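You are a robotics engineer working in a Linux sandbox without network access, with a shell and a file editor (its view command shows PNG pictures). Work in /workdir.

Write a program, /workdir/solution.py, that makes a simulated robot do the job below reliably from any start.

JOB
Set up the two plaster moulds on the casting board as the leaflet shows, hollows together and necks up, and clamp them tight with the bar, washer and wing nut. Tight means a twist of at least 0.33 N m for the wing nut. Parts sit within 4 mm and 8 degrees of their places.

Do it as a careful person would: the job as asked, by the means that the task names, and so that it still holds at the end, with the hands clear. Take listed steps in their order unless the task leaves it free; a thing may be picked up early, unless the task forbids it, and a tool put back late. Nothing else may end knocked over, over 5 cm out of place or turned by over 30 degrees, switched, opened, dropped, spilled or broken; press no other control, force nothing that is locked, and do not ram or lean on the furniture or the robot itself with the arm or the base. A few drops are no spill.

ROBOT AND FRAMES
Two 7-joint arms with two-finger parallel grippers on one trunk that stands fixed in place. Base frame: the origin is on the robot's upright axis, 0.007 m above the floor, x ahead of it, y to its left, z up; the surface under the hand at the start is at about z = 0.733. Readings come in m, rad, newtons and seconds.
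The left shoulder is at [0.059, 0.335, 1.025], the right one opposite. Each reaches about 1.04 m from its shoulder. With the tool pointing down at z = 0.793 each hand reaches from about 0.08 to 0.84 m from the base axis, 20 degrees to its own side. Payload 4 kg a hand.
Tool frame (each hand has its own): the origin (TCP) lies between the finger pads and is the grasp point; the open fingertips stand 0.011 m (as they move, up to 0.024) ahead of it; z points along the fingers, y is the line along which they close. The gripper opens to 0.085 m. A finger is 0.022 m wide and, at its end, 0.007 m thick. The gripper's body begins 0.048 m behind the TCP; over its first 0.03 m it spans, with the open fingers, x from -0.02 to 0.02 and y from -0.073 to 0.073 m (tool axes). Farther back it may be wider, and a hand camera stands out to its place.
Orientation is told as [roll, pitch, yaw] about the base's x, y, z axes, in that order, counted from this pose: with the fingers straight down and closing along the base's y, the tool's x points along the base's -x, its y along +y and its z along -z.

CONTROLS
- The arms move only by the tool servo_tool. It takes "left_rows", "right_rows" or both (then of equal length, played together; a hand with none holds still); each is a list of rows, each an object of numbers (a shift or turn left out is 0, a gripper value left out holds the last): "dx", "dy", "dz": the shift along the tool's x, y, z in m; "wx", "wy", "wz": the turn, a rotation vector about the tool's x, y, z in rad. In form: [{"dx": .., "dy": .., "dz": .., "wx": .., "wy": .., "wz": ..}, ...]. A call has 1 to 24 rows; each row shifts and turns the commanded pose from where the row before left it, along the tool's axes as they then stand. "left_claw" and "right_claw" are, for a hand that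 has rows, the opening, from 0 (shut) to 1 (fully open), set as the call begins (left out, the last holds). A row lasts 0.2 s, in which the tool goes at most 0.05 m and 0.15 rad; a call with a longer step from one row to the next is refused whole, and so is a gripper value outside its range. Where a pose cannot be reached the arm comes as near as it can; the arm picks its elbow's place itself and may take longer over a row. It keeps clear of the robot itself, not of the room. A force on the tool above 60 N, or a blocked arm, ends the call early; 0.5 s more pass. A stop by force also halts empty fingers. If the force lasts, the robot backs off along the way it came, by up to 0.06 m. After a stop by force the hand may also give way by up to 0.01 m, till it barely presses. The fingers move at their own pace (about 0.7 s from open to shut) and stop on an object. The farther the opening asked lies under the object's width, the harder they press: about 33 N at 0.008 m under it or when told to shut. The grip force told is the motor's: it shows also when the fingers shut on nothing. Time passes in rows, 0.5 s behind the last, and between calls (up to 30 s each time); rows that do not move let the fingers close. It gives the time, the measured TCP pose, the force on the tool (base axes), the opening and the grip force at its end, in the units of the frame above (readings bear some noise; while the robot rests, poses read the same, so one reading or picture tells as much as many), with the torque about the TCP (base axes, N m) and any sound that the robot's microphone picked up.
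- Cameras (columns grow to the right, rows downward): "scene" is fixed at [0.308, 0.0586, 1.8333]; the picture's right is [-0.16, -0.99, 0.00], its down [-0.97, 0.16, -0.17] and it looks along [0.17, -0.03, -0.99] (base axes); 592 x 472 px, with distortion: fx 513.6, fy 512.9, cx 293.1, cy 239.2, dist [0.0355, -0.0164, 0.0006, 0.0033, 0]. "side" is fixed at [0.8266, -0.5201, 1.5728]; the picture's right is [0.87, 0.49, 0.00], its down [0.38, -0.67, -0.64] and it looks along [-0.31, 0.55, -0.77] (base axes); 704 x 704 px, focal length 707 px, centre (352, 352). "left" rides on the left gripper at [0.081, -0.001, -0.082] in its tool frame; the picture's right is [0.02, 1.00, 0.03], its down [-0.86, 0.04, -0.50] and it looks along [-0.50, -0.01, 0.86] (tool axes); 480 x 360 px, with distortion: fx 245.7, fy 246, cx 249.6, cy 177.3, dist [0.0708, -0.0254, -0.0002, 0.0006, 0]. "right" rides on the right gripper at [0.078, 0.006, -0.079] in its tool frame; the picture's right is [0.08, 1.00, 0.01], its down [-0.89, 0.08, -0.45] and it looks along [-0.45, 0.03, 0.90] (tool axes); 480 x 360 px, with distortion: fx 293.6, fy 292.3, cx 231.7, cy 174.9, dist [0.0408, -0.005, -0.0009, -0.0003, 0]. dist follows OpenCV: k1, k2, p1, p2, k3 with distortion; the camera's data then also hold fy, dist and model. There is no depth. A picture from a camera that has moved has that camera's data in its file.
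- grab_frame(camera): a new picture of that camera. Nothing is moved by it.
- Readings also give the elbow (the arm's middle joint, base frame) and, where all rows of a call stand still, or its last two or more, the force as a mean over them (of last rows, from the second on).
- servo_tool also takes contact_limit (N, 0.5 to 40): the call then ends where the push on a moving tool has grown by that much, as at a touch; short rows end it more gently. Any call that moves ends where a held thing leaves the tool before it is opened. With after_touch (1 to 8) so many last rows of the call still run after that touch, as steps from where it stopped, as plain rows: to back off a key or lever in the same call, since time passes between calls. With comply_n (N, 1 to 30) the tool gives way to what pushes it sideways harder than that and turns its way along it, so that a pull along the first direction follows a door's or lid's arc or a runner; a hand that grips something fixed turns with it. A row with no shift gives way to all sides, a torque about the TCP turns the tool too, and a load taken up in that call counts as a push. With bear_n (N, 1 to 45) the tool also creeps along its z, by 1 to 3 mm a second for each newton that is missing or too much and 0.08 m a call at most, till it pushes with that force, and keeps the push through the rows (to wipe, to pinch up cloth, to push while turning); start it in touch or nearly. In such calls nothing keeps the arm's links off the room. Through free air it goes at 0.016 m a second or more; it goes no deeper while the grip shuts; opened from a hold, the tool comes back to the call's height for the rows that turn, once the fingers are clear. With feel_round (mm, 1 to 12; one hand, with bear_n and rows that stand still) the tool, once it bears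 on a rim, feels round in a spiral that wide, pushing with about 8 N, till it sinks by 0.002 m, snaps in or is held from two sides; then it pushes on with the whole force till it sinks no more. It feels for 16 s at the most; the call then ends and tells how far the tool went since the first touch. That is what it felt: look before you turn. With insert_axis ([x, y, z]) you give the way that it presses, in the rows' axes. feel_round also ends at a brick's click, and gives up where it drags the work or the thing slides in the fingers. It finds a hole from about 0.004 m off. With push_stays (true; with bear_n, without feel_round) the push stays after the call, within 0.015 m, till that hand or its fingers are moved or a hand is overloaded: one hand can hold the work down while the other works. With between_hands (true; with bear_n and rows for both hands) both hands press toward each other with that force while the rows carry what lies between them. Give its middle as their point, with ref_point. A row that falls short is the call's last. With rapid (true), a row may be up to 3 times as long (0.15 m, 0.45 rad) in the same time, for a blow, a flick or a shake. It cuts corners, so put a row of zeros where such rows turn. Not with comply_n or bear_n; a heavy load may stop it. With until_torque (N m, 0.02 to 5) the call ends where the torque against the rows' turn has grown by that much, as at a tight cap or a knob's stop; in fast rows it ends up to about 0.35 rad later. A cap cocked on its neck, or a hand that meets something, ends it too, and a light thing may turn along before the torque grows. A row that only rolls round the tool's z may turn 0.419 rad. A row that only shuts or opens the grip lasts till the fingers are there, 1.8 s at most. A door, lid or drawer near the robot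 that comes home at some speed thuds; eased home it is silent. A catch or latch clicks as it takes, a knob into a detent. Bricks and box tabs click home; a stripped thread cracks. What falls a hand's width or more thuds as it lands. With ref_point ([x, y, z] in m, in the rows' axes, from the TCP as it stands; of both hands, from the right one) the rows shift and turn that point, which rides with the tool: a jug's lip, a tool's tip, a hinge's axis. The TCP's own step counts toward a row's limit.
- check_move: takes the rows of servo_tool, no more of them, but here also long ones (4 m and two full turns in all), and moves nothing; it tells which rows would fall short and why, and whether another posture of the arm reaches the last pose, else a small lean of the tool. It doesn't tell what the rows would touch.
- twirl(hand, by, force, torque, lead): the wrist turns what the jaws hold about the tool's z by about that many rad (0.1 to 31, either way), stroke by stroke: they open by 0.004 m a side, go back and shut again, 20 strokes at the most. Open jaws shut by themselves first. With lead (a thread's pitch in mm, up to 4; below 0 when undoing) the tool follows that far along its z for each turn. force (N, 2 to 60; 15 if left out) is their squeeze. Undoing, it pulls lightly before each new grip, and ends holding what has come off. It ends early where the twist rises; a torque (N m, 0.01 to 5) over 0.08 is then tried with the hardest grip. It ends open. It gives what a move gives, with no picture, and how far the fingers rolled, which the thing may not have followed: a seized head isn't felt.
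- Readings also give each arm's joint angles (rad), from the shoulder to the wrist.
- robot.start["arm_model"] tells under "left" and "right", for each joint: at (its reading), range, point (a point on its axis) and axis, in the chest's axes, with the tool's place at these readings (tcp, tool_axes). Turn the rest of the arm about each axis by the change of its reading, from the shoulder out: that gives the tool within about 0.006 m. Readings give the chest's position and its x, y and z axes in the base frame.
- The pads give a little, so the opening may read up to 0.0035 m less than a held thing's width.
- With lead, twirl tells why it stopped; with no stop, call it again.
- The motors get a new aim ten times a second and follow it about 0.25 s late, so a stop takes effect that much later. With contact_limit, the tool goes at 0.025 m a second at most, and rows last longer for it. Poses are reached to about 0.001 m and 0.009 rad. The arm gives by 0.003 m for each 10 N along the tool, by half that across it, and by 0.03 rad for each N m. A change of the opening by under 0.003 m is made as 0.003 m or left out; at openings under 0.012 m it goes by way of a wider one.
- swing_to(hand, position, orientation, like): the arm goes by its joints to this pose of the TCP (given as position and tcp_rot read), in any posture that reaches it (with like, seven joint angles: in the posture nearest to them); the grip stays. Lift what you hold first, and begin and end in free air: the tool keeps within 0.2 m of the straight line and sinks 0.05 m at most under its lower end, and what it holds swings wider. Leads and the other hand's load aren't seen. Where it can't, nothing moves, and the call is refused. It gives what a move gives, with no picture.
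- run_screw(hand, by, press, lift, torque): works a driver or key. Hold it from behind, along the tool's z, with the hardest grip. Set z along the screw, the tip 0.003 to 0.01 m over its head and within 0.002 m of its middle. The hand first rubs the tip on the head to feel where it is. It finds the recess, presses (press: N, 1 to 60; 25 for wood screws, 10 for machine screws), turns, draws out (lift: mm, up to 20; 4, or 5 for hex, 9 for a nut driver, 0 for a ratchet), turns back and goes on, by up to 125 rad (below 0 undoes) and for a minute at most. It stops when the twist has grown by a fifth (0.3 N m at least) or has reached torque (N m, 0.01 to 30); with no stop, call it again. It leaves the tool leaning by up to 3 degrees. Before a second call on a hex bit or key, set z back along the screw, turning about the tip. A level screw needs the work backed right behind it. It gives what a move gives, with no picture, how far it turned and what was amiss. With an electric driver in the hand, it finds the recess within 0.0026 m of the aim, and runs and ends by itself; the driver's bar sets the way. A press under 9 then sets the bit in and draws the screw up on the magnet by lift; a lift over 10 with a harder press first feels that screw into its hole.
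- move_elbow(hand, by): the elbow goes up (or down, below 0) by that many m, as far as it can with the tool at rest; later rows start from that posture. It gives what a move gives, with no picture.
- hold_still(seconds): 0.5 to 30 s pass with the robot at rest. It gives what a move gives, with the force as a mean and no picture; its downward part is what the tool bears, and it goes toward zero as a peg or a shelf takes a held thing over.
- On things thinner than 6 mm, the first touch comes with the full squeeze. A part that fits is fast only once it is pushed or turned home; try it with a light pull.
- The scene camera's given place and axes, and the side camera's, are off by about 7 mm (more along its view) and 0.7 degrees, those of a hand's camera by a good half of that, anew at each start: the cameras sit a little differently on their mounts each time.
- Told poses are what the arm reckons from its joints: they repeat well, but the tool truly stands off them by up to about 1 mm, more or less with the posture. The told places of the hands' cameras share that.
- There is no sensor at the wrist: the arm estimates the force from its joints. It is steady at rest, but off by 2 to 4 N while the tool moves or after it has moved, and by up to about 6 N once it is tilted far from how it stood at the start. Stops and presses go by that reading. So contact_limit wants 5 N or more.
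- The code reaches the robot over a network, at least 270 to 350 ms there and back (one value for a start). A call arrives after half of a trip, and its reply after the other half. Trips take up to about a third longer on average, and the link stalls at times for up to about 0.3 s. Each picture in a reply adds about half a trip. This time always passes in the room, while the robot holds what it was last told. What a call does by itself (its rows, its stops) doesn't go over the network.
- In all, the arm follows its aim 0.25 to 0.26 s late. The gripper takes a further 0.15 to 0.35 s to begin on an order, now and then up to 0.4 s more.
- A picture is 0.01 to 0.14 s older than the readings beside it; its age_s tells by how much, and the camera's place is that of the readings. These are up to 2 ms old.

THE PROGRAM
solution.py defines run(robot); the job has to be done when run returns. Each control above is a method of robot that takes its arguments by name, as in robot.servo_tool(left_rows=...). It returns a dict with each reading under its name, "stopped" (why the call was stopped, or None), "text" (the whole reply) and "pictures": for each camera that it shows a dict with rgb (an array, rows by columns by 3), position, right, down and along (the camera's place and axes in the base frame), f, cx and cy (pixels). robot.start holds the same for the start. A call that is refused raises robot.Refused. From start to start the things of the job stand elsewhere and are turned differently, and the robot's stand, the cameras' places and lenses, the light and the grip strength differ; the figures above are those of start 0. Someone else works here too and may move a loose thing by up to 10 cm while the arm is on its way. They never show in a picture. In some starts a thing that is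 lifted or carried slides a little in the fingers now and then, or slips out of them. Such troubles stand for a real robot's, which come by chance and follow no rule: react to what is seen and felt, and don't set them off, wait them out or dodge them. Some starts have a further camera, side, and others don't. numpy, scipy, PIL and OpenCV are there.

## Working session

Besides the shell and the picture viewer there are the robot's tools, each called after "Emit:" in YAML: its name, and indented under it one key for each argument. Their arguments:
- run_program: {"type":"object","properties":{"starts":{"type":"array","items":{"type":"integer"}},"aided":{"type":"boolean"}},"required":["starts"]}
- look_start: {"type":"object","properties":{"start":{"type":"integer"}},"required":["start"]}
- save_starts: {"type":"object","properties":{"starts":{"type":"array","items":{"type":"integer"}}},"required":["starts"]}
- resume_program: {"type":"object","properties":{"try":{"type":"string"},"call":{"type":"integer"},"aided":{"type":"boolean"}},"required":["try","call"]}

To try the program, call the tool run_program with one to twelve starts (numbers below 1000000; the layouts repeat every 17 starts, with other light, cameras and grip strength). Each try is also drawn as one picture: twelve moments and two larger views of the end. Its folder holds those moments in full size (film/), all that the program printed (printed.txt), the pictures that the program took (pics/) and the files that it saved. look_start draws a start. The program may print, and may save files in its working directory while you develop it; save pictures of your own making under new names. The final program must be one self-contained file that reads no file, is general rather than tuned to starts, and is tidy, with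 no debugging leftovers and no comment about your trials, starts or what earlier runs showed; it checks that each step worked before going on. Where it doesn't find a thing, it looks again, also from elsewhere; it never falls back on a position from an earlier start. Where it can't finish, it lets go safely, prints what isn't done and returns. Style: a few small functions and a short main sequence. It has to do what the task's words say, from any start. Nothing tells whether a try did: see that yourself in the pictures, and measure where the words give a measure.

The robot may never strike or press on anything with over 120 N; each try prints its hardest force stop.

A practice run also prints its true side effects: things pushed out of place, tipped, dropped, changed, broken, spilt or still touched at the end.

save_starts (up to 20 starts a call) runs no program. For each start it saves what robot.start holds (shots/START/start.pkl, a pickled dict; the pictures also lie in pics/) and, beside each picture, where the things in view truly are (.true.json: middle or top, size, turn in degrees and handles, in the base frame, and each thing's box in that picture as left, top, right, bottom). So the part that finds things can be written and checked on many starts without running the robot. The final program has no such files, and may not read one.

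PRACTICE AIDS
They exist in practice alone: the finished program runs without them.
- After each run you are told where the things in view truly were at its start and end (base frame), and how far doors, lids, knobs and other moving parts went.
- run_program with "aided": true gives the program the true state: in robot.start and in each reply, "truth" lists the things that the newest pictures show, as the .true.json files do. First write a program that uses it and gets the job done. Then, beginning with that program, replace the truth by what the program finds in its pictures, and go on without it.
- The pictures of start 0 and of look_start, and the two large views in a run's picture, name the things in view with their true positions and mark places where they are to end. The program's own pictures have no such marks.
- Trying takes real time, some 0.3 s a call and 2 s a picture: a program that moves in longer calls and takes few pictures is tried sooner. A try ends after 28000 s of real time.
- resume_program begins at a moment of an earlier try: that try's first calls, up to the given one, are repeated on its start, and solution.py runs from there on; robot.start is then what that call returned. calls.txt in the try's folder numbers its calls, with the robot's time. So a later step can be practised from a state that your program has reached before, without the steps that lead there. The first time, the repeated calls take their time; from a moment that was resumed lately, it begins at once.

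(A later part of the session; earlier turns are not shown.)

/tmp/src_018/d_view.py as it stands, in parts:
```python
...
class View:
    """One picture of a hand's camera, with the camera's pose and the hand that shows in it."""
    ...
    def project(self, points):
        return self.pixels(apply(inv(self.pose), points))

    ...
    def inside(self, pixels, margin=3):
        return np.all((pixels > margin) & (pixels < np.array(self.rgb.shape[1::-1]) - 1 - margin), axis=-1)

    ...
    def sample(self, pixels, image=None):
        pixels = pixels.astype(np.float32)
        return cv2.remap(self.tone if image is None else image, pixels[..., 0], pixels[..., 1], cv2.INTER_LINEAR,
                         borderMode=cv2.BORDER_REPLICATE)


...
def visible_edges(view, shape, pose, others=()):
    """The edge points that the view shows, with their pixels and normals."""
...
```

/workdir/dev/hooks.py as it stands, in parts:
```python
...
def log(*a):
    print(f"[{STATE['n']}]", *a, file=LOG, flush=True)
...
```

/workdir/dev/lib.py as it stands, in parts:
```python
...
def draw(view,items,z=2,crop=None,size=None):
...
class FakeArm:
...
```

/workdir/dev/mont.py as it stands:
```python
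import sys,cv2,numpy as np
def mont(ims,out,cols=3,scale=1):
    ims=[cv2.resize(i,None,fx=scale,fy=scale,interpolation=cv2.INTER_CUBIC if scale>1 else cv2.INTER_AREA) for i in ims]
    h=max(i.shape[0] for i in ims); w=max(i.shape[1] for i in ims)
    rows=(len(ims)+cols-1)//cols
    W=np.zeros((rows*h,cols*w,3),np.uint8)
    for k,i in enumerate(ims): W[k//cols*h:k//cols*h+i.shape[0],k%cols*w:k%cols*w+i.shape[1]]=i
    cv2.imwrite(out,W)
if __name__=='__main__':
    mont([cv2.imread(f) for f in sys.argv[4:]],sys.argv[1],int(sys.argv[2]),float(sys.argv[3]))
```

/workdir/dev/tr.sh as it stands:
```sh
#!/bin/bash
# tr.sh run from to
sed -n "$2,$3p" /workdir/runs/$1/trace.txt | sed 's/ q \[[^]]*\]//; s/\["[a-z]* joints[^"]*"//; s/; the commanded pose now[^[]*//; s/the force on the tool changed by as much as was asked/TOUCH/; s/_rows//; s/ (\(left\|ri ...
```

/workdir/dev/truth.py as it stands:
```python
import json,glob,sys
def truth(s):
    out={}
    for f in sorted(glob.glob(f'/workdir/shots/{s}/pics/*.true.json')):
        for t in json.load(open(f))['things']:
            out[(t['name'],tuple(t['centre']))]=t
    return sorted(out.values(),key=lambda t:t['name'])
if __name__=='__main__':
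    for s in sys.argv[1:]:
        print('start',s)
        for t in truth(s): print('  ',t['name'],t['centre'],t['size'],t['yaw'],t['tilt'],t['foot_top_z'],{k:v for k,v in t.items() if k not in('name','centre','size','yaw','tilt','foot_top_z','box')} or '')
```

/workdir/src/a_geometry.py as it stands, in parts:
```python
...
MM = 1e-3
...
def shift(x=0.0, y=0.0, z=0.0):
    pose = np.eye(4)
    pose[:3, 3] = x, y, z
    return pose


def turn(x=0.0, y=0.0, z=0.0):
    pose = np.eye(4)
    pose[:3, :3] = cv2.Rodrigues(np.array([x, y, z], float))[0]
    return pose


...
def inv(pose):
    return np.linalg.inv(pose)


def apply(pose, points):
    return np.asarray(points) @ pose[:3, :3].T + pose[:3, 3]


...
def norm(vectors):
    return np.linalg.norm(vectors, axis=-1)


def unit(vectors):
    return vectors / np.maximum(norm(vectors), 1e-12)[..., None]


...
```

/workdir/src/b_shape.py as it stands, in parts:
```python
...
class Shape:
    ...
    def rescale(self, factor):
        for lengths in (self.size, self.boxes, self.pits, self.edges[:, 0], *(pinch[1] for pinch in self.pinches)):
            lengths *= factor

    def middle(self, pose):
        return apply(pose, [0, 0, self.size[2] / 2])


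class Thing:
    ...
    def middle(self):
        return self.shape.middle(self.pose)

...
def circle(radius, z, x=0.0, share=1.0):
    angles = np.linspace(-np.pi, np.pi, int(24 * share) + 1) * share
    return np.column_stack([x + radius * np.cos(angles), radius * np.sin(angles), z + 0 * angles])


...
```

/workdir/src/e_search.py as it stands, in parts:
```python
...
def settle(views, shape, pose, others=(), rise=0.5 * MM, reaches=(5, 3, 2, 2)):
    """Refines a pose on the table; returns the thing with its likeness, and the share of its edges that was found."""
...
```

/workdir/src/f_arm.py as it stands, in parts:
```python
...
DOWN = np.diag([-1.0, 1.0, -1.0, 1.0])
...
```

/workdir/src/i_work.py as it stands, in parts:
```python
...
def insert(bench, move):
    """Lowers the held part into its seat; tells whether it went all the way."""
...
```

```bash
cd /workdir && sed -n '/^\[43\]/,/^\[160\]/p' runs/019_start12/log.txt | grep -v "probe\|  err \[" | cut -c1-150; dev/tr.sh 019_start12 85 99 200 | grep -v look; python3 - <<'E'
import sys,glob; sys.path.insert(0,'/workdir/dev')
from truth import truth
import collections
c=collections.Counter((t['name'],t['tilt']) for d in glob.glob('/workdir/shots/*') for t in truth(d.split('/')[-1]) if 'tile' not in t['name']); print(c)
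E
```

```text
[43]    held mould foot share 0.84 [ 1.3 -0.   6.   0.8 -8.6 -0.9]
[43]    track 0.81 err [-0.8 -1.4  0.5] yaw -0.3 tilt 0.0/0
[46]    held mould foot share 0.87 [-0.2 -0.2  3.6  0.3 -5.7 -0.8]
[46]    track 0.80 err [-0.7 -1.4  0.5] yaw -0.3 tilt 0.0/0
[48]    over seat -0.5 None
[51]    seated mould foot 0.90 [-0.2 -0.1 -0.5  0.7  1.3  1.5] goal err [-0.9 -0.7  0.4] yaw -0.3 tilt 0.0/0
[68]    inspected mould foot 0.78 [ 0.1 -0.8  0.  -3.3  4.6 -0.1] goal err [-0.9 -0.7  0.4] yaw -0.3 tilt 0.0/0
[68]    inspected mould foot 0.28 [-1.4  1.6 -0.1  9.9 36.1 11.1] goal err [ -2.6 133.9   0.4] yaw -0.3 tilt 0.0/0
[68] MOVE mould foot right seat cost 0.06 from [ 428.5 -299.4  777.3] to [574.4 133.8 798.7] tilts [5. 5.] w 55 gap 9 cpu 27
[71]    review mould foot 0.89 (0.89 0.88) moved 0.8 err [ 0.7 -0.5 -0.5] yaw -0.0 tilt 0.0/0
[73]    review mould foot 0.92 (0.92 0.93) moved 0.7 err [ 0.5  0.1 -0.2] yaw -0.0 tilt 0.0/0
[75]    review mould foot 0.70 (0.61 0.80) moved 0.5 err [ 0.6 -0.4 -0.4] yaw -0.1 tilt 0.0/0
[81]    held mould foot share 0.79 [  0.7   0.1   0.5   0.1 -11.6   0.4]
[81]    track 0.86 err [ 0.4 -0.2  0.5] yaw -0.4 tilt 0.0/0
[84]    held mould foot share 0.79 [-0.1  0.1 -0.  -0.5  2.   1.7]
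[84]    track 0.65 err [0.4 2.9 0.5] yaw -0.4 tilt 0.0/0
[86]    over seat 6.4 stopped in row 6 (right hand): the force on the tool changed by as much as was asked; the commanded pose now lies on the row's l
[87]    over seat 6.4 None
[91]    held mould foot share 0.78 [-0.  -0.4  0.2  0.7 -3.  -1.4]
[91]    track 0.86 err [0.3 0.1 0.5] yaw -0.4 tilt 0.0/0
[94]    held mould foot share 0.78 [ 0.5  0.4  0.5 -0.8  4.9  1.7]
[94]    track 0.65 err [0.3 2.  0.5] yaw -0.4 tilt 0.0/0
[96]    over seat 0.9 None
[99]    seated mould foot 0.84 [-2.4 -0.8 -0.1 -1.7  0.7 -0.6] goal err [-0.5  2.3  0.4] yaw 0.6 tilt 0.0/0
[99] MOVE mould half left seat cost 0.00 from [532.7 298.4 822.9] to [575.9  19.8 859.6] tilts [0. 0.] w 55 gap 9 cpu 29
[104]    review mould half 0.79 (0.79 0.83) moved 0.9 err [-0.3 -1.2  0.5] yaw 0.0 tilt 0.0/0
[106]    review mould half 0.85 (0.85 0.78) moved 0.7 err [-0.1 -0.8 -0. ] yaw 0.1 tilt 0.0/0
[108]    review mould half 0.74 (0.66 0.84) moved 0.5 err [ 0.2 -0.9 -0.3] yaw -0.0 tilt 0.0/0
[113] DROPPED
[131]    inspected mould foot 0.76 [ -2.8  -1.   -0.1 -14.   -1.8  -1.2] goal err [-0.5  2.3  0.4] yaw 0.6 tilt 0.0/0
[131]    inspected mould foot 0.58 [ 0.9 -0.7  0.1  1.1  4.1 -1.8] goal err [-0.9  5.3  0.4] yaw -0.3 tilt 0.0/0
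[131]   found mould half [518.9 365.2 790.9] 0.72 err [-1.1 -1.8 -0.1] yaw 0.7 tilt 0.0/180
[131] MOVE mould half right seat cost 0.00 from [ 658.5 -197.6  823.4] to [575.9  19.8 859.6] tilts [0. 0.] w 55 gap 9 cpu 41
[134]    review mould half 0.81 (0.81 0.79) moved 0.6 err [ 0.9 -0.7  0.9] yaw 0.7 tilt 0.0/0
[136]    review mould half 0.81 (0.81 0.74) moved 1.0 err [ 1.1 -0.2  0.1] yaw 0.6 tilt 0.0/0
[138]    review mould half 0.67 (0.47 0.77) moved 0.5 err [ 1.1  0.  -0.3] yaw 0.6 tilt 0.0/0
[144]    held mould half share 0.79 [ 0.8 -0.  -0.7  2.1  3.5 -2.2]
[144]    track 0.52 err [0.1 4.3 0.4] yaw -0.4 tilt 0.0/0
[147]    held mould half share 0.80 [-0.3  0.1 -0.1  2.5  0.1 -0.1]
[147]    track 0.86 err [0.  0.5 0.4] yaw -0.4 tilt 0.0/0
[149]    over seat -0.4 None
[152]    seated mould half 0.71 [-0.1 -0.5 -0.2 -0.1  1.2  5. ] goal err [-0.2 -0.   0.2] yaw -0.4 tilt 0.0/0
[168]    inspected mould foot 0.65 [ -1.    0.2  -0.1 -17.5  21.4  22.3] goal err [0.  0.5 0.4] yaw -0.4 tilt 0.0/0
[168]    inspected mould foot 0.73 [-2.8 -0.8 -0.1 -9.2 -1.6 -1.1] goal err [-0.5  2.3  0.4] yaw 0.6 tilt 0.0/0
[168]    inspected mould half 0.59 [-0.7 -0.9 -0.4 -8.2 -6.   7.3] goal err [-0.2 -0.   0.2] yaw -0.4 tilt 0.0/0
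[168]    inspected mould half 0.17 [  1.8  -0.5  -0.   16.2 -20.5   6.8] goal err [ -1.7 136.7   0.2] yaw -0.4 tilt 0.0/0
[168] MOVE mould half left seat cost 0.00 from [518.9 365.2 822.2] to [575.3 151.7 859.6] tilts [0. 0.] w 55 gap 9 cpu 43
[170]    review mould half 0.73 (0.73 0.83) moved 1.6 err [-0.1 -0.7 -0.1] yaw 0.4 tilt 0.0/180
[172]    review mould half 0.67 (0.51 0.77) moved 0.4 err [-0.3 -0.5 -0.3] yaw 0.5 tilt 0.0/180
[174]    review mould half 0.61 (0.09 0.71) moved 0.6 err [-0.7 -0.3 -0.6] yaw 0.5 tilt 0.0/180
[180]    held mould half share 0.81 [-0.3 -0.3  0.7  0.6 -0.1 -0.7]
[180]    track 0.73 err [-0.2 -1.4  0.4] yaw 0.6 tilt 0.0/0
[183]    held mould half share 0.73 [ 0.4  0.1 -0.3 -0.7  0.6  0.7]
[183]    track 0.72 err [-0.2 -1.4  0.4] yaw 0.6 tilt 0.0/0
[185]    over seat -0.6 None
[188]    seated mould half 0.67 [-0.1 -0.2 -0.2 -0.2  0.1  6.9] goal err [-0.4 -1.   0.2] yaw -0.4 tilt 0.0/180
[188] MOVE mould half right seat cost 0.00 from [ 656.2 -302.5  822.1] to [577.2 -24.  859.6] tilts [0. 0.] w 55 gap 9 cpu 45
[193]    review mould half 0.78 (0.78 0.78) moved 0.8 err [ 0.8 -0.5  0.1] yaw 0.1 tilt 0.0/0
[195]    review mould half 0.82 (0.82 0.78) moved 0.4 err [ 0.5 -0.6  0.3] yaw 0.1 tilt 0.0/0
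[197]    review mould half 0.72 (0.60 0.82) moved 0.3 err [ 0.6 -0.6  0. ] yaw 0.0 tilt 0.0/0
[203]    held mould half share 0.79 [-0.3  0.1  0.9  0.1  0.2  1.4]
[203]    track 0.76 err [ 0.3 -0.3  0.4] yaw -0.5 tilt 0.0/0
[206]    held mould half share 0.48 [ 0.3 -0.3  0.2 -0.8  1.2 -0.9]
[206]    track 0.73 err [ 0.3 -0.   0.4] yaw -0.5 tilt 0.0/0
[208]    over seat -0.5 None
[211]    seated mould half 0.72 [ 0.3  0.4 -0.   1.6 -2.8 -1.5] goal err [ 0.5 -0.5  0.2] yaw 0.5 tilt 0.0/0
[227]    inspected mould foot 0.73 [  1.   -0.4  -0.2  -3.2 -11.2  -1.4] goal err [-0.2 -1.4  0.4] yaw 0.6 tilt 0.0/0
[227]    inspected mould half 0.57 [  1.1   0.9  -0.3  13.2 -19.7  -9.6] goal err [ 0.2 -0.5  0.2] yaw -0.5 tilt 0.0/0
[227]    inspected mould half 0.46 [ 0.9 -0.9  0.  -1.4  0.1  4.5] goal err [-0.4 -1.   0.2] yaw -0.4 tilt 0.0/180
[227]    inspected mould half 0.55 [-0.3  0.6  0.2  7.5  5.2 -1.4] goal err [ 0.5 -0.5  0.2] yaw 0.5 tilt 0.0/0
[227]    inspected mould half 0.28 [ -1.2  -2.6  -0.2 -47.9   8.8   3.3] goal err [  0.  -39.9   0.2] yaw 179.6 tilt 0.0/180
[227] MOVE mould half left seat cost 0.00 from [707.6 198.6 822.2] to [576.  109.1 859.6] tilts [0. 0.] w 55 gap 9 cpu 47
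[229]    review mould half 0.74 (0.71 0.84) moved 1.0 err [ 0.3 -0.8  0.1] yaw -0.2 tilt 0.0/0
[231]    review mould half 0.72 (0.69 0.82) moved 0.5 err [ 0.2 -0.5 -0.3] yaw -0.3 tilt 0.0/0
[233]    review mould half 0.71 (0.46 0.81) moved 0.4 err [ 0.2 -0.1 -0.4] yaw -0.3 tilt 0.0/0
[239]    held mould half share 0.83 [-0.8 -0.1  0.7 -2.7  3.2 -0.4]
[239]    track 0.72 err [-0.2 -1.6  0.4] yaw 0.4 tilt 0.0/0
[242]    held mould half share 0.47 [ 0.1 -0.1 -0.7 -0.3 -3.6  0.2]
[242]    track 0.69 err [-0.2 -1.5  0.4] yaw 0.6 tilt 0.0/0
[244]    over seat -0.0 None
[247]    seated mould half 0.69 [-0.4  0.3 -0.1 -0.3 -3.5  3.9] goal err [-1.  -1.   0.2] yaw -0.4 tilt 0.0/0
[247] MOVE mould collar left seat cost 0.00 from [528.4 482.1 771.3] to [577.3  -5.  886.2] tilts [0. 0.] w 55 gap 9 cpu 49
[251]    review mould collar 0.84 (0.84 0.85) moved 0.4 err [ 0.7 -1.1 -0.8] yaw 0.0 tilt 0.0/0
[253]    review mould collar 0.87 (0.87 0.89) moved 0.5 err [ 0.5 -0.7 -0.7] yaw 0.0 tilt 0.0/0
[255]    review mould collar 0.00 (0.00 0.05) moved 2.9 err [-60.7  24.1  -0.7] yaw 1.2 tilt 0.0/0
[274]   found mould collar [587.8 457.1 765.6] 0.81 err [ 0.8 -0.9 -0.4] yaw 0.6 tilt 0.0/0
[274] MOVE mould collar left seat cost 0.00 from [407.5 365.3 772. ] to [577.3  -5.  886.2] tilts [0. 0.] w 55 gap 9 cpu 57
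[276]    review mould collar 0.88 (0.88 0.87) moved 0.3 err [ 0.3 -0.6 -0.3] yaw 0.2 tilt 0.0/0
[278]    review mould collar 0.90 (0.90 0.84) moved 0.5 err [ 0.7 -0.7 -0.4] yaw 0.3 tilt 0.0/0
[280]    review mould collar 0.78 (0.78 0.76) moved 0.8 err [ 0.8  0.  -0.7] yaw 0.3 tilt 0.0/0
[286]    held mould collar share 0.75 [-0.5 -0.4 -0.  -1.1 -5.9  0. ]
[286]    track 0.55 err [-0.  -0.7  0.4] yaw -0.2 tilt 0.0/0
[289]    held mould collar share 0.75 [ 0.6  0.3 -0.2  0.5  0.8  2.2]
[289]    track 0.57 err [-0.1 -0.6  0.4] yaw -0.3 tilt 0.0/0
[291]    over seat -0.5 None
[294]    seated mould collar 0.72 [-0.5  0.2 -0.5  6.   4.2  1.6] goal err [-0.1 -0.6  0. ] yaw -0.3 tilt 0.0/0
[310]    inspected mould half 0.53 [ 0.8 -0.3  0.2  5.2  5.4  0.4] goal err [-0.4 -1.1  0.2] yaw -0.4 tilt 0.0/180
[310]    inspected mould half 0.55 [  1.1  -0.9  -0.   -2.    8.5 112.8] goal err [ 0.1 -1.1  0.2] yaw 0.7 tilt 0.0/0
[310]    inspected mould half 0.61 [-1.2  0.5 -0.2 -2.1 -1.2  8.9] goal err [-1.  -1.   0.2] yaw -0.4 tilt 0.0/0
[310]    inspected mould collar 0.66 [-0.5 -0.1 -0.4  3.7  4.2  0.3] goal err [-0.1 -0.6  0. ] yaw -0.3 tilt 0.0/0
[310]    inspected mould collar 0.22 [  0.5  -1.    0.  -24.1  30.5   9.4] goal err [ -1.2 133.5   0. ] yaw -0.4 tilt 0.0/0
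[310] MOVE mould collar left seat cost 0.00 from [587.8 457.1 771.8] to [575.8 128.5 886.2] tilts [0. 0.] w 55 gap 9 cpu 59
[312]    review mould collar 0.83 (0.83 0.85) moved 0.8 err [ 0.6 -1.6 -0.4] yaw 0.5 tilt 0.0/0
[314]    review mould collar 0.87 (0.87 0.89) moved 0.7 err [ 0.4 -1.1 -0.6] yaw 0.7 tilt 0.0/0
[316]    review mould collar 0.71 (0.49 0.81) moved 0.5 err [ 0.4 -0.7 -0.8] yaw 0.6 tilt 0.0/0
[321] DROPPED
[324]   found mould collar [557.7 299.2 765.8] 0.86 err [-0.3 -1.8 -0.2] yaw -0.1 tilt 0.0/0
[324] MOVE mould collar left seat cost 0.00 from [557.7 299.2 772. ] to [575.8 128.5 886.2] tilts [0. 0.] w 55 gap 9 cpu 61
[326]    review mould collar 0.88 (0.88 0.85) moved 0.4 err [-0.3 -1.5 -0.1] yaw -0.3 tilt 0.0/0
[328]    review mould collar 0.90 (0.90 0.90) moved 0.6 err [-0.5 -1.2 -0.5] yaw -0.2 tilt 0.0/0
[330]    review mould collar 0.69 (0.60 0.79) moved 0.6 err [-0.9 -1.  -0.9] yaw -0.2 tilt 0.0/0
[336]    held mould collar share 0.70 [-0.8 -0.1  0.4  0.5  0.6 -3.6]
[336]    track 0.58 err [ 0.1 -0.7  0.4] yaw 0.8 tilt 0.0/0
[339]    held mould collar share 0.76 [ 0.8  0.2 -0.4  0.2 -2.  -0.5]
[339]    track 0.58 err [ 0.2 -0.8  0.4] yaw 0.8 tilt 0.0/0
[341]    over seat -0.4 None
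[344]    seated mould collar 0.68 [-0.5  0.  -0.5  3.2  2.6 -2.4] goal err [0.2 0.2 0. ] yaw -0.2 tilt 0.0/0
[344] MOVE clamp bar left seat cost 0.00 from [388.1 -27.7 773.5] to [576.1  61.5 912.8] tilts [0. 0.] w 43 gap 9 cpu 62
[347]    review clamp bar 0.97 (0.97 0.95) moved 1.3 err [-0.8 -1.   0.6] yaw 0.2 tilt 0.0/0
[349]    review clamp bar 0.97 (0.97 0.97) moved 1.2 err [-0.7 -0.4 -0.3] yaw 0.1 tilt 0.0/0
[351]    review clamp bar 0.79 (0.60 0.89) moved 0.5 err [-0.5 -0.1 -0.4] yaw 0.2 tilt 0.0/0
[357]    held clamp bar share 0.79 [ 0.4 -0.1  0.4  0.3 -1.1 -3.4]
[357]    track 0.76 err [ 0.1 -0.9  0.5] yaw 1.2 tilt 0.0/0
[360]    held clamp bar share 0.78 [-0.8 -0.1 -0.2  0.3  6.1  1.4]
[360]    track 0.77 err [ 0.1 -0.9  0.5] yaw 1.5 tilt 0.0/0
[362]    over seat 0.1 None
[365]    seated clamp bar 0.85 [-0.6 -0.2 -0.2  1.1  4.   2.1] goal err [0.1 0.1 0.4] yaw 0.5 tilt 0.0/0
[381]    inspected mould half 0.57 [ -0.8  -2.6  -0.1 -37.4   7.9   6.8] goal err [-0.5 -0.3  0.2] yaw -0.2 tilt 0.0/0
[381]    inspected mould collar 0.50 [-0.4 -0.2 -0.  16.   0.6  0.6] goal err [-0.1 -0.6  0. ] yaw -0.3 tilt 0.0/0
[381]    inspected mould collar 0.57 [-0.1  0.5  0.4 11.   5.2  3.4] goal err [0.2 0.2 0. ] yaw -0.2 tilt 0.0/0
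[381]    inspected clamp bar 0.70 [-0.4 -0.6  0.3 -8.7 -3.3 -0.9] goal err [0.1 0.1 0.4] yaw 0.5 tilt 0.0/0
[381]    inspected washer 0.14 [-0.3 -0.2 -0.   0.5  0.9 -0. ] goal err [ 204.1 -108.9  155.4] yaw -0.0 tilt 0.0/0
[381] MOVE washer left seat cost 0.00 from [371.3 168.2 773.5] to [576.1  61.1 928.3] tilts [0. 0.] w 28 gap 9 cpu 64
[383]    review washer 0.47 (0.47 0.49) moved 2.4 err [ 1.6 -1.   0.6] yaw 0.0 tilt 0.0/0
[385]    review washer 0.52 (0.38 0.44) moved 2.2 err [-0.6 -0.9  0.6] yaw 0.0 tilt 0.0/0
[387]    review washer 0.82 (0.82 0.72) moved 0.2 err [-0.8 -1.   0.6] yaw 0.0 tilt 0.0/0
[394] DROPPED
[397]   found washer [409.5 134.7 752.6] 0.72 err [ 1.5 -0.3  0.6] yaw -0.0 tilt 0.0/0
[397] MOVE washer left seat cost 0.00 from [409.5 134.7 773.5] to [576.1  61.1 928.3] tilts [0. 0.] w 28 gap 9 cpu 64
[399]    review washer 0.61 (0.61 0.55) moved 0.8 err [ 2.1 -0.7  0.6] yaw -0.0 tilt 0.0/0
[401]    review washer 0.51 (0.51 0.49) moved 0.7 err [ 2.7 -1.1  0.6] yaw -0.0 tilt 0.0/0
[403]    review washer 0.85 (0.85 0.76) moved 3.0 err [-0.3 -0.8  0.7] yaw -0.0 tilt 0.0/0
[411]    held washer share 0.80 [-0.2 -0.1 -0.9  0.4 -1.4 -0. ]
[411]    track 0.74 err [-0.4 -1.   0.5] yaw 0.7 tilt 0.0/0
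[414]    held washer share 0.69 [-0.1 -0.2 -0.3  0.9 -1.3  0. ]
[414]    track 0.78 err [-0.6 -1.4  0.5] yaw 0.6 tilt 0.0/0
[416]    over seat -0.3 None
[419]    seated washer 0.89 [-0.4 -0.9 -0.1  1.6  3.7 -0. ] goal err [-0.6 -0.4  0.4] yaw -0.0 tilt 0.0/0
[434]    inspected mould collar 0.54 [-0.3 -0.5  0.1 12.1 -6.4 -0.5] goal err [-0.1 -0.6  0. ] yaw -0.3 tilt 0.0/0
[434]    inspected mould collar 0.60 [-0.1  0.4  0.3  9.5  6.5  6.1] goal err [0.2 0.2 0. ] yaw -0.2 tilt 0.0/0
[434]    inspected clamp bar 0.73 [ -0.3  -1.2   0.5 -11.   -0.4  -0.7] goal err [-0.9  0.1  0.4] yaw 0.5 tilt 0.0/0
[434]    inspected washer 0.69 [ 0.6 -1.2  0.2 -4.4 -2.5  0. ] goal err [-0.6 -0.4  0.4] yaw -0.0 tilt 0.0/0
[434]    inspected wing nut 0.15 [-0.9  1.5 -0.1 -1.  -1.8  8.9] goal err [ 20.4 194.6 175.3] yaw 81.6 tilt 0.0/115
[434] MOVE wing nut left SIDE cost 1.40 from [ 541.8 -136.8  770.2] to [532.6 334.3 775.7] tilts [ 55.  -39.9] w 46 gap 9 cpu 66
[437]    review wing nut 0.80 (0.80 0.75) moved 1.5 err [-0.1 -1.3  0.9] yaw 0.5 tilt 115.0/115
[439]    review wing nut 0.78 (0.78 0.67) moved 0.7 err [-0.4 -0.9  0.8] yaw 0.0 tilt 115.0/115
[441]    review wing nut 0.72 (0.72 0.48) moved 0.8 err [-0.5 -0.3  0.5] yaw 0.1 tilt 115.0/115
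[449]    held wing nut share 0.69 [ -1.    0.    2.7   0.1 -18.9  -0.1]
[454]   found wing nut [538.  336.7 760. ] 0.75 err [-1.  -2.3  0. ] yaw 0.6 tilt 0.0/0
[454] MOVE wing nut left seat cost 0.00 from [538.  336.7 778.6] to [575.4  60.6 948.9] tilts [0. 0.] w 46 gap 9 cpu 69
[458]    review wing nut 0.66 (0.66 0.75) moved 1.4 err [ 0.4 -2.   0.1] yaw 0.7 tilt 0.0/0
[460]    review wing nut 0.70 (0.70 0.73) moved 0.5 err [ 0.2 -1.5  0.1] yaw 0.6 tilt 0.0/0
[462]    review wing nut 0.77 (0.77 0.62) moved 0.3 err [ 0.1 -1.6  0. ] yaw 0.3 tilt 0.0/0
[468]    held wing nut share 0.59 [-0.8 -0.3  0.7  0.6  0.4  0.8]
[468]    track 0.76 err [-0.2 -0.7  0.5] yaw 0.7 tilt 0.0/0
[471]    held wing nut share 0.64 [-0.6  0.3  1.3 -1.   4.8 -0.7]
[471]    track 0.77 err [-0.5 -1.   0.5] yaw 0.6 tilt 0.0/0
[473]    over seat 1.0 None
[476]    seated wing nut 0.76 [ 0.7 -0.3  0.1  3.9  1.7  2.8] goal err [-0.5 -1.  -2.7] yaw 0.6 tilt 0.0/0
[483]    twist -0.01 nut [576.  62. 932.] 62.0 0 board [576.  62. 837.] -90.0 tcp [575.4  61.1 943.2] -118
[490]    twist 0.06 nut [576.  62. 931.] -117.0 0 board [576.  62. 837.] -90.0 tcp [575.5  60.3 942.7] -118
[497]    twist 0.01 nut [576.  62. 931.] 64.0 0 board [576.  62. 837.] -90.0 tcp [575.9  60.9 944.3] -117
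[504]    twist 0.11 nut [576.  62. 930.] -116.0 0 board [576.  62. 837.] -90.0 tcp [575.6  61.4 944. ] -118
[511]    twist 0.02 nut [576.  62. 930.] 64.0 0 board [576.  62. 837.] -90.0 tcp [575.6  60.6 944.6] -117
[518]    twist 0.01 nut [576.  62. 929.] -115.0 0 board [576.  62. 837.] -90.0 tcp [576.3  61.5 943.8] -117
[525]    twist -0.01 nut [576.  62. 928.] 64.0 0 board [576.  62. 837.] -90.0 tcp [575.8  60.7 944.4] -118
[532]    twist 0.03 nut [576.  62. 928.] -115.0 0 board [576.  62. 837.] -90.0 tcp [575.1  61.2 944.4] -117
[539]    twist 0.12 nut [576.  62. 927.] 65.0 0 board [576.  62. 837.] -90.0 tcp [575.5  61.3 944.3] -118
[546]    twist 0.03 nut [576.  62. 926.] -114.0 0 board [576.  62. 837.] -90.0 tcp [576.1  60.8 944.8] -117
[553]    twist 0.03 nut [576.  62. 926.] 66.0 0 board [576.  62. 837.] -90.0 tcp [575.6  61.6 943.3] -118
[560]    twist 0.04 nut [576.  62. 925.] -114.0 0 board [576.  62. 837.] -90.0 tcp [575.9  61.  943.6] -118
[567]    twist 0.02 nut [576.  62. 925.] 66.0 0 board [576.  62. 837.] -90.0 tcp [576.3  60.9 943.8] -118
[574]    twist 0.00 nut [576.  62. 924.] -113.0 0 board [576.  62. 837.] -90.0 tcp [575.1  60.3 944.5] -117
[585]    twist 0.81 nut [579.  62. 924.] 128.0 0 board [579.  62. 837.] -91.0 tcp [576.9  60.8 942.8] -84
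[587]    seated wing nut 0.43 [-1.4 -1.4 -0.  -0.2  5.9 62.2] goal err [-3.6 -1.4  0.1] yaw -4.1 tilt 0.0/0
[591] END cpu 71
85 servo {right: (1, [-0.2, 0.3, 5.5, -0.5, 0.9, -3.1]), contact_limit: 7} -> t287 [575.8 134.1 807.4] F [-1.2, -1.2, 0.5] T [0.32, -0.02, 0.25] o 0.0548 g 35.1  ]
86 servo {right: (6, [-1.0, -0.1, 10.8, 0.3, -0.6, -1.8]), contact_limit: 7} -> t289 [576.3 134.7 805.5] F [-1.0, -1.5, 1.0] T [0.35, 0.0, 0.01] o 0.0548 g 34.9 stopped in row 6: TOUCH
87 servo {right: (5, [-1.3, -0.7, 8.8, 0.3, -9.1, -1.7]), contact_limit: 11} -> t291 [576.8 135.  805.5] F [-1.5, -3.9, 10.7] T [0.77, 0.29, 0.02] o 0.0548 g 34.4  ]
88 servo {right: (3, [3.2, 0.1, -29.8, 0.0, -0.0, 0.0])} -> t293 [574.9 133.9 826.1] F [-0.5, -0.2, -0.3] T [0.01, 0.16, 0.04] o 0.0548 g 34.8  ]
89 servo {right: (6, [19.2, 4.4, -160.5, -41.8, 46.1, 1.3])} -> t295 [577.1 135.5 987.5] F [-0.9, -2.0, 0.2] T [0.22, 0.1, -0.17] o 0.0548 g 34.6  ]
90 swing {hand: right} -> t296 [631.3 104.8 987.5] F [-0.3, -1.8, -0.2] T [0.32, 0.17, 0.09] o 0.0548 g 34.9  []
92 servo {right: (4, [26.6, -55.0, -0.3, 76.5, -57.0, 10.2])} -> t299 [575.6 130.6 987. ] F [0.5, -1.2, -0.4] T [0.03, 0.06, 0.26] o 0.0548 g 34.7  ]
93 servo {right: (9, [-20.5, -3.6, 172.3, 38.0, -32.2, 5.1]), contact_limit: 7} -> t306 [576.  130.  813.5] F [0.0, -0.3, 1.2] T [0.01, 0.33, 0.3] o 0.0548 g 35.1  ]
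95 servo {right: (1, [-0.9, -0.6, 5.4, -0.5, -1.0, -1.3]), contact_limit: 7} -> t308 [575.8 129.6 807.6] F [-1.0, -0.2, 2.3] T [-0.09, 0.06, 0.14] o 0.0548 g 34.9  ]
96 servo {right: (6, [-0.9, -0.2, 10.6, 0.1, 1.5, 0.1]), contact_limit: 7} -> t310 [576.5 128.8 800.6] F [-2.2, -5.4, 5.7] T [0.07, 0.16, 0.17] o 0.0548 g 35.4  ]
97 servo {right: (1, [0.0, 0.0, 0.0, 0.0, 0.0, 0.0]), right_claw: 0.78} -> t312 [576.6 128.8 799.5] F [-1.1, -2.6, 0.6] T [0.27, 0.14, 0.14] o 0.0672 g 0.0  ]
98 servo {right: (4, [4.8, 0.1, -59.8, -0.0, 0.0, -0.0])} -> t314 [575.9 129.3 857.5] F [-0.1, -1.8, 1.0] T [0.34, 0.13, 0.15] o 0.0672 g 0.1  ]
Counter({('mould half', 0): 148, ('mould collar', 0): 74, ('mould foot', 0): 74, ('casting board', 0): 37, ('clamp bar', 0): 37, ('thrust washer', 0): 37, ('wing nut', 115): 37, ('leaflet', 0): 20})
```

```bash
cd /workdir && export OMP_NUM_THREADS=1 OPENBLAS_NUM_THREADS=1; cat >> dev/lib.py <<'E'
@functools.cache
def shape_named(name,z):
    s=globals()[name.split()[-1]+'_shape'](); s.rescale(z/s.size[2]); return s
def load_kept(run,kind=None):
    f=open(run+'/kept.pkl','rb')
    while True:
        try: k=pickle.load(f)
        except EOFError: return
        if kind and k['kind']!=kind: continue
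        v=object.__new__(View); vars(v).update(k['view']); v.maps={}; v.tone=cv2.GaussianBlur(np.log(v.rgb.astype(np.float32)+30),(0,0),0.7)
        k['view']=v; k['shape']=shape_named(k['shape'],float(k['size'][2])); yield k
def nearest_truth(k,pose):
    tt=[t for t in k['truth'] if t['name'].split()[-1]==k['shape'].name.split()[-1]]
    return min(tt,key=lambda t:norm(k['shape'].middle(pose)-t['centre']),default=None)
E
cat > /tmp/t.py <<'E'
import sys; sys.path.insert(0,'/workdir/dev')
from lib import *
rows=[]; ims=[]
for run in sorted(glob.glob('/workdir/runs/019*')):
    if '16' in run[-2:]: continue
    for k in load_kept(run,'review'):
        sh,v=k['shape'],k['view']
        if sh.name!='mould half': continue
        P=k['fitted']; F=P@shift(z=sh.size[2])@turn(x=np.pi); r=[]
        for pose in (P,F):
            t,share=settle([v],sh,pose); n=len(visible_edges(v,sh,t.pose)[0]); r.append((t.score,(share-.35)*n))
        tilt=nearest_truth(k,P)['tilt']; d=norm(v.pose[:3,3]-apply(P,[0,0,.085]))
        rows.append((tilt,d,r[0][0]/(r[1][0]+1e-9),r[0][1]/r[1][1]))
        if tilt or (run.endswith('12') and k['n'] in(193,195,197)): ims.append(draw(v,[(sh,F if tilt else P)],3,20,330))
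R=np.array(rows)
for lo,hi in((0,.15),(.15,.21),(.21,1)):
    for tilt in (0,180):
        r=R[(R[:,0]==tilt)&(R[:,1]>lo)&(R[:,1]<=hi)]
        if len(r): print(lo,tilt,len(r),'score',np.percentile(r[:,2],[0,50,100]),'evid',np.percentile(r[:,3],[0,50,100]),'prod',np.percentile(r[:,2]*r[:,3],[0,50,100]))
a=np.vstack([np.hstack(ims[:3]),np.hstack(ims[3:6])]); b=cv2.resize(cv2.imread('/workdir/runs/019_start12/o084_track.jpg'),(990,742))
cv2.imwrite('/tmp/m.jpg',np.vstack([a,b]))
E
python3 /tmp/t.py
```

```text
0 0 32 score [1.03 1.28 1.58] evid [1.06 2.11 2.53] prod [1.09 2.75 3.43]
0 180 1 score [0.7 0.7 0.7] evid [1.02 1.02 1.02] prod [0.71 0.71 0.71]
0.15 0 24 score [1.05 1.3  1.37] evid [1.18 2.12 2.62] prod [1.26 2.82 3.42]
0.15 180 1 score [0.98 0.98 0.98] evid [1.04 1.04 1.04] prod [1.03 1.03 1.03]
0.21 0 28 score [1.05 1.21 1.36] evid [1.13 1.84 2.27] prod [1.19 2.28 2.87]
0.21 180 1 score [0.95 0.95 0.95] evid [1.02 1.02 1.02] prod [0.96 0.96 0.96]
```

View /tmp/m.jpg

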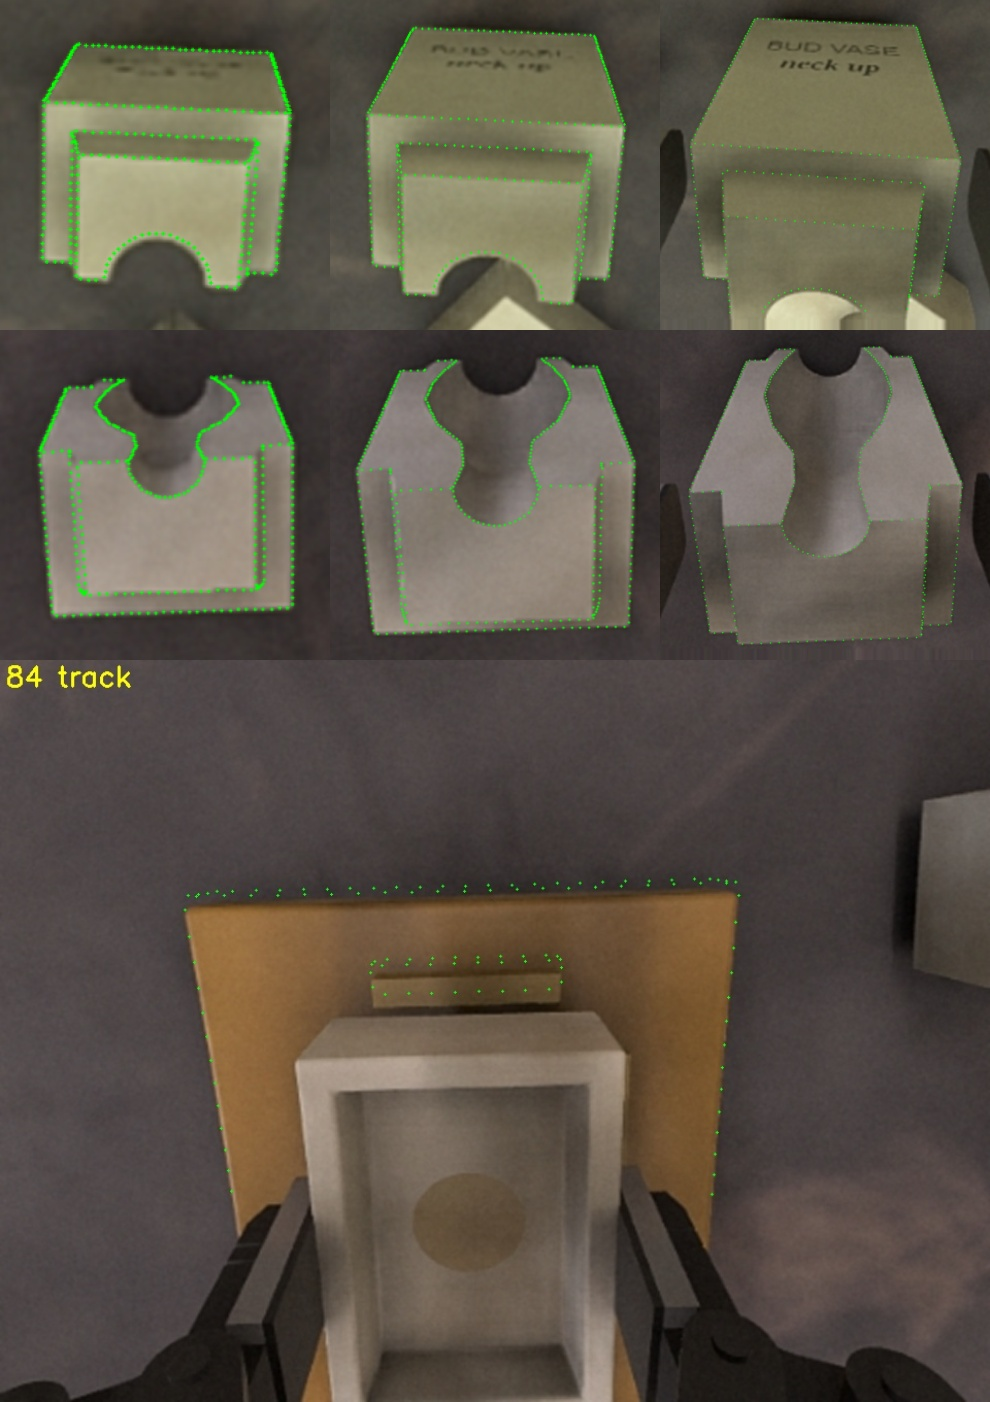

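```bash
cd /workdir && export OMP_NUM_THREADS=1 OPENBLAS_NUM_THREADS=1; cat > /tmp/t.py <<'E'
import sys; sys.path.insert(0,'/workdir/dev')
from lib import *
c=[]
for d in glob.glob('/workdir/shots/*'):
    st=pickle.load(open(d+'/start.pkl','rb'))
    for cam in ('side','scene'):
      if cam not in st['pictures']: continue
      for n in('left','right'):
        T=shift(*st[n+'_position']); T[:3,:3]=Rotation.from_euler('xyz',st[n+'_tcp_rot']).as_matrix()@DOWN[:3,:3]
        a=FakeArm(n); a.pose=T; a.opening=.085; v=View(st['pictures'][cam],a); e=apply(inv(T),v.pose[:3,3])+[0,0,.12]
        if v.inside(v.project(apply(T,[[0,0,0],[0,0,-.22]])),15).all(): c.append((abs(unit(e)[1])**2/norm(e)*v.focal[0]*(1-abs(unit(e)[0])),d,v,T,unit(e)))
c.sort(key=lambda x:-x[0]); ims=[]
for q,d,v,T,e in c[:6]:
    print(d,e); z=4; im=cv2.resize(v.rgb[:,:,::-1],None,fx=z,fy=z,interpolation=cv2.INTER_CUBIC); im=np.uint8(255*(im/255)**.6)
    for x in (-55,-40):
        for h in (-72,-100,-130,-160,-200): cv2.circle(im,tuple(((v.project(apply(T,[x*MM,0,h*MM]))+.5)*z).astype(int)),2,(0,255,0) if x==-40 else (0,0,255),-1)
    p=(v.project(apply(T,[0,0,-.1]))+.5)*z; r=int(.27/norm(v.pose[:3,3]-T[:3,3])*v.focal[0]*z); ims.append(cv2.resize(cv2.getRectSubPix(im,(r,r),tuple(p)),(420,420),interpolation=cv2.INTER_AREA))
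cv2.imwrite('/tmp/m.jpg',np.vstack([np.hstack(ims[:3]),np.hstack(ims[3:6])]))
E
python3 /tmp/t.py; dev/tr.sh 019_start12 80 83 220
```

```text
/workdir/shots/6 [-0.    0.95 -0.32]
/workdir/shots/600005 [ 0.04  0.87 -0.5 ]
/workdir/shots/13 [ 0.02 -0.94 -0.35]
/workdir/shots/4 [ 0.17  0.87 -0.47]
/workdir/shots/1 [ 0.21  0.9  -0.39]
/workdir/shots/34 [ 0.24  0.82 -0.51]
80 swing {hand: right} -> t275 [629.6 104.9 987. ] F [-0.4, -1.0, -0.2] T [0.17, 0.1, 0.11] o 0.0548 g 34.8  []
81 look {camera: right}
82 servo {right: (4, [30.3, -53.4, 0.1, 80.4, -44.2, 14.8])} -> t277 [575.9 134.2 987.5] F [-0.5, -2.0, 0.7] T [0.4, 0.05, 0.15] o 0.0548 g 35.1  ]
83 servo {right: (9, [-20.6, -3.9, 172.4, 39.4, -35.8, 2.3]), contact_limit: 7} -> t285 [574.8 133.7 812.6] F [-0.1, -0.8, 0.5] T [0.11, 0.19, 0.2] o 0.0548 g 34.9  ]
```

View /tmp/m.jpg

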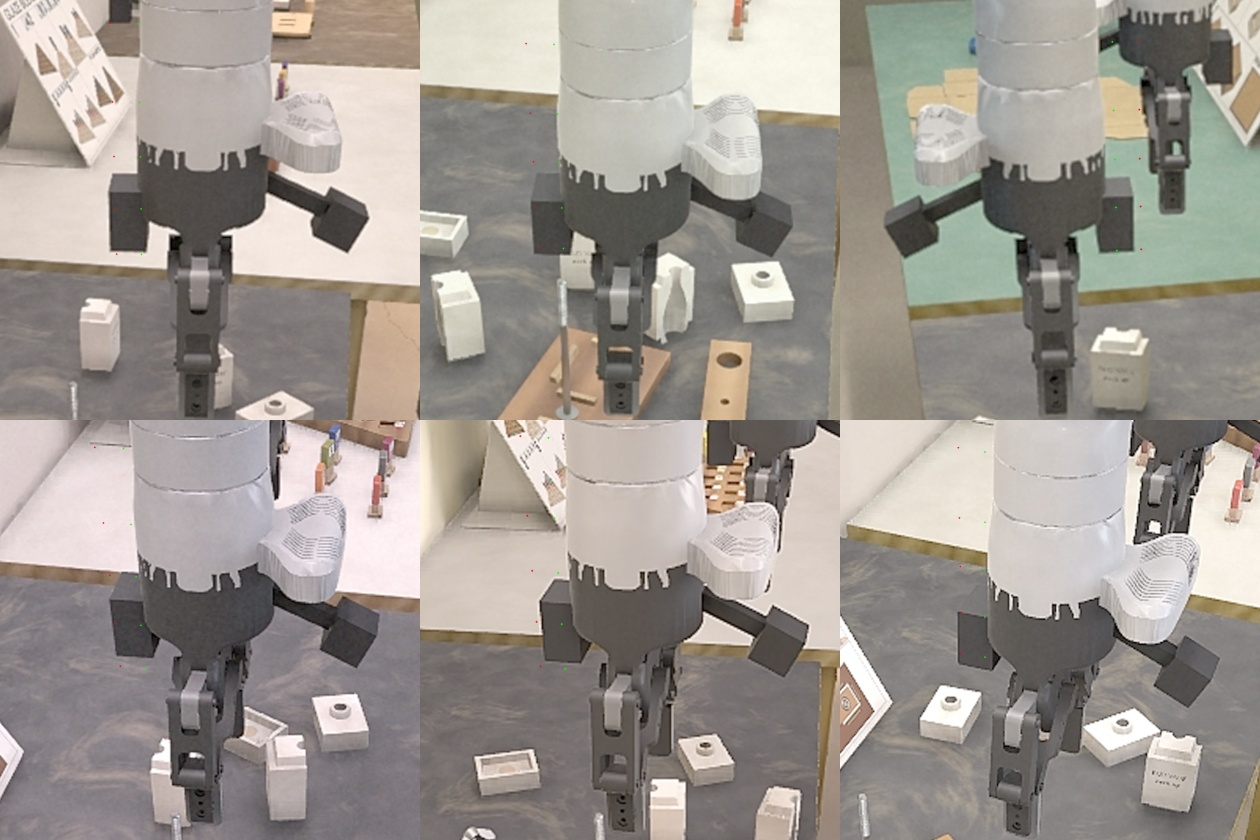

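```bash
cd /workdir && export OMP_NUM_THREADS=1 OPENBLAS_NUM_THREADS=1; cat > /tmp/t2.py <<'E'
import sys; sys.path.insert(0,'/workdir/dev')
from lib import *
for k in load_kept('/workdir/runs/019_start12','review'):
    if k['n'] in (170,172,174,193,195,197,229,231):
        sh,v,P=k['shape'],k['view'],k['fitted']; s=sh.size[2]/.0853; out=[]
        for a in np.radians([-75,-50,-25,0,25,50,75]):
            r=np.arange(5,15,.05); pts=np.column_stack([-19+r*np.cos(a),r*np.sin(a),85.3+0*r])*MM*s
            t=cv2.GaussianBlur(v.sample(v.project(apply(P,pts))[None]),(0,0),3)[0]; out.append(r[1:][np.argmax(norm(np.diff(t,axis=0)))])
        print(k['n'],np.array(out))
E
python3 /tmp/t2.py
```

```text
170 [10.85 10.6  10.6  10.55 10.45 10.7  10.65]
172 [10.7  10.7  10.7  10.65 10.7  10.75 10.9 ]
174 [ 5.35 11.   10.9  10.85 10.95 11.05 11.  ]
193 [8.   7.85 7.9  7.35 7.85 7.55 5.35]
195 [8.   7.8  7.85 7.8  6.05 5.35 8.2 ]
197 [7.95 7.9  7.95 8.4  7.95 7.9  8.  ]
229 [7.3  7.75 7.8  8.05 7.8  7.85 7.6 ]
231 [7.8  7.9  8.   7.8  7.8  7.85 7.95]
```

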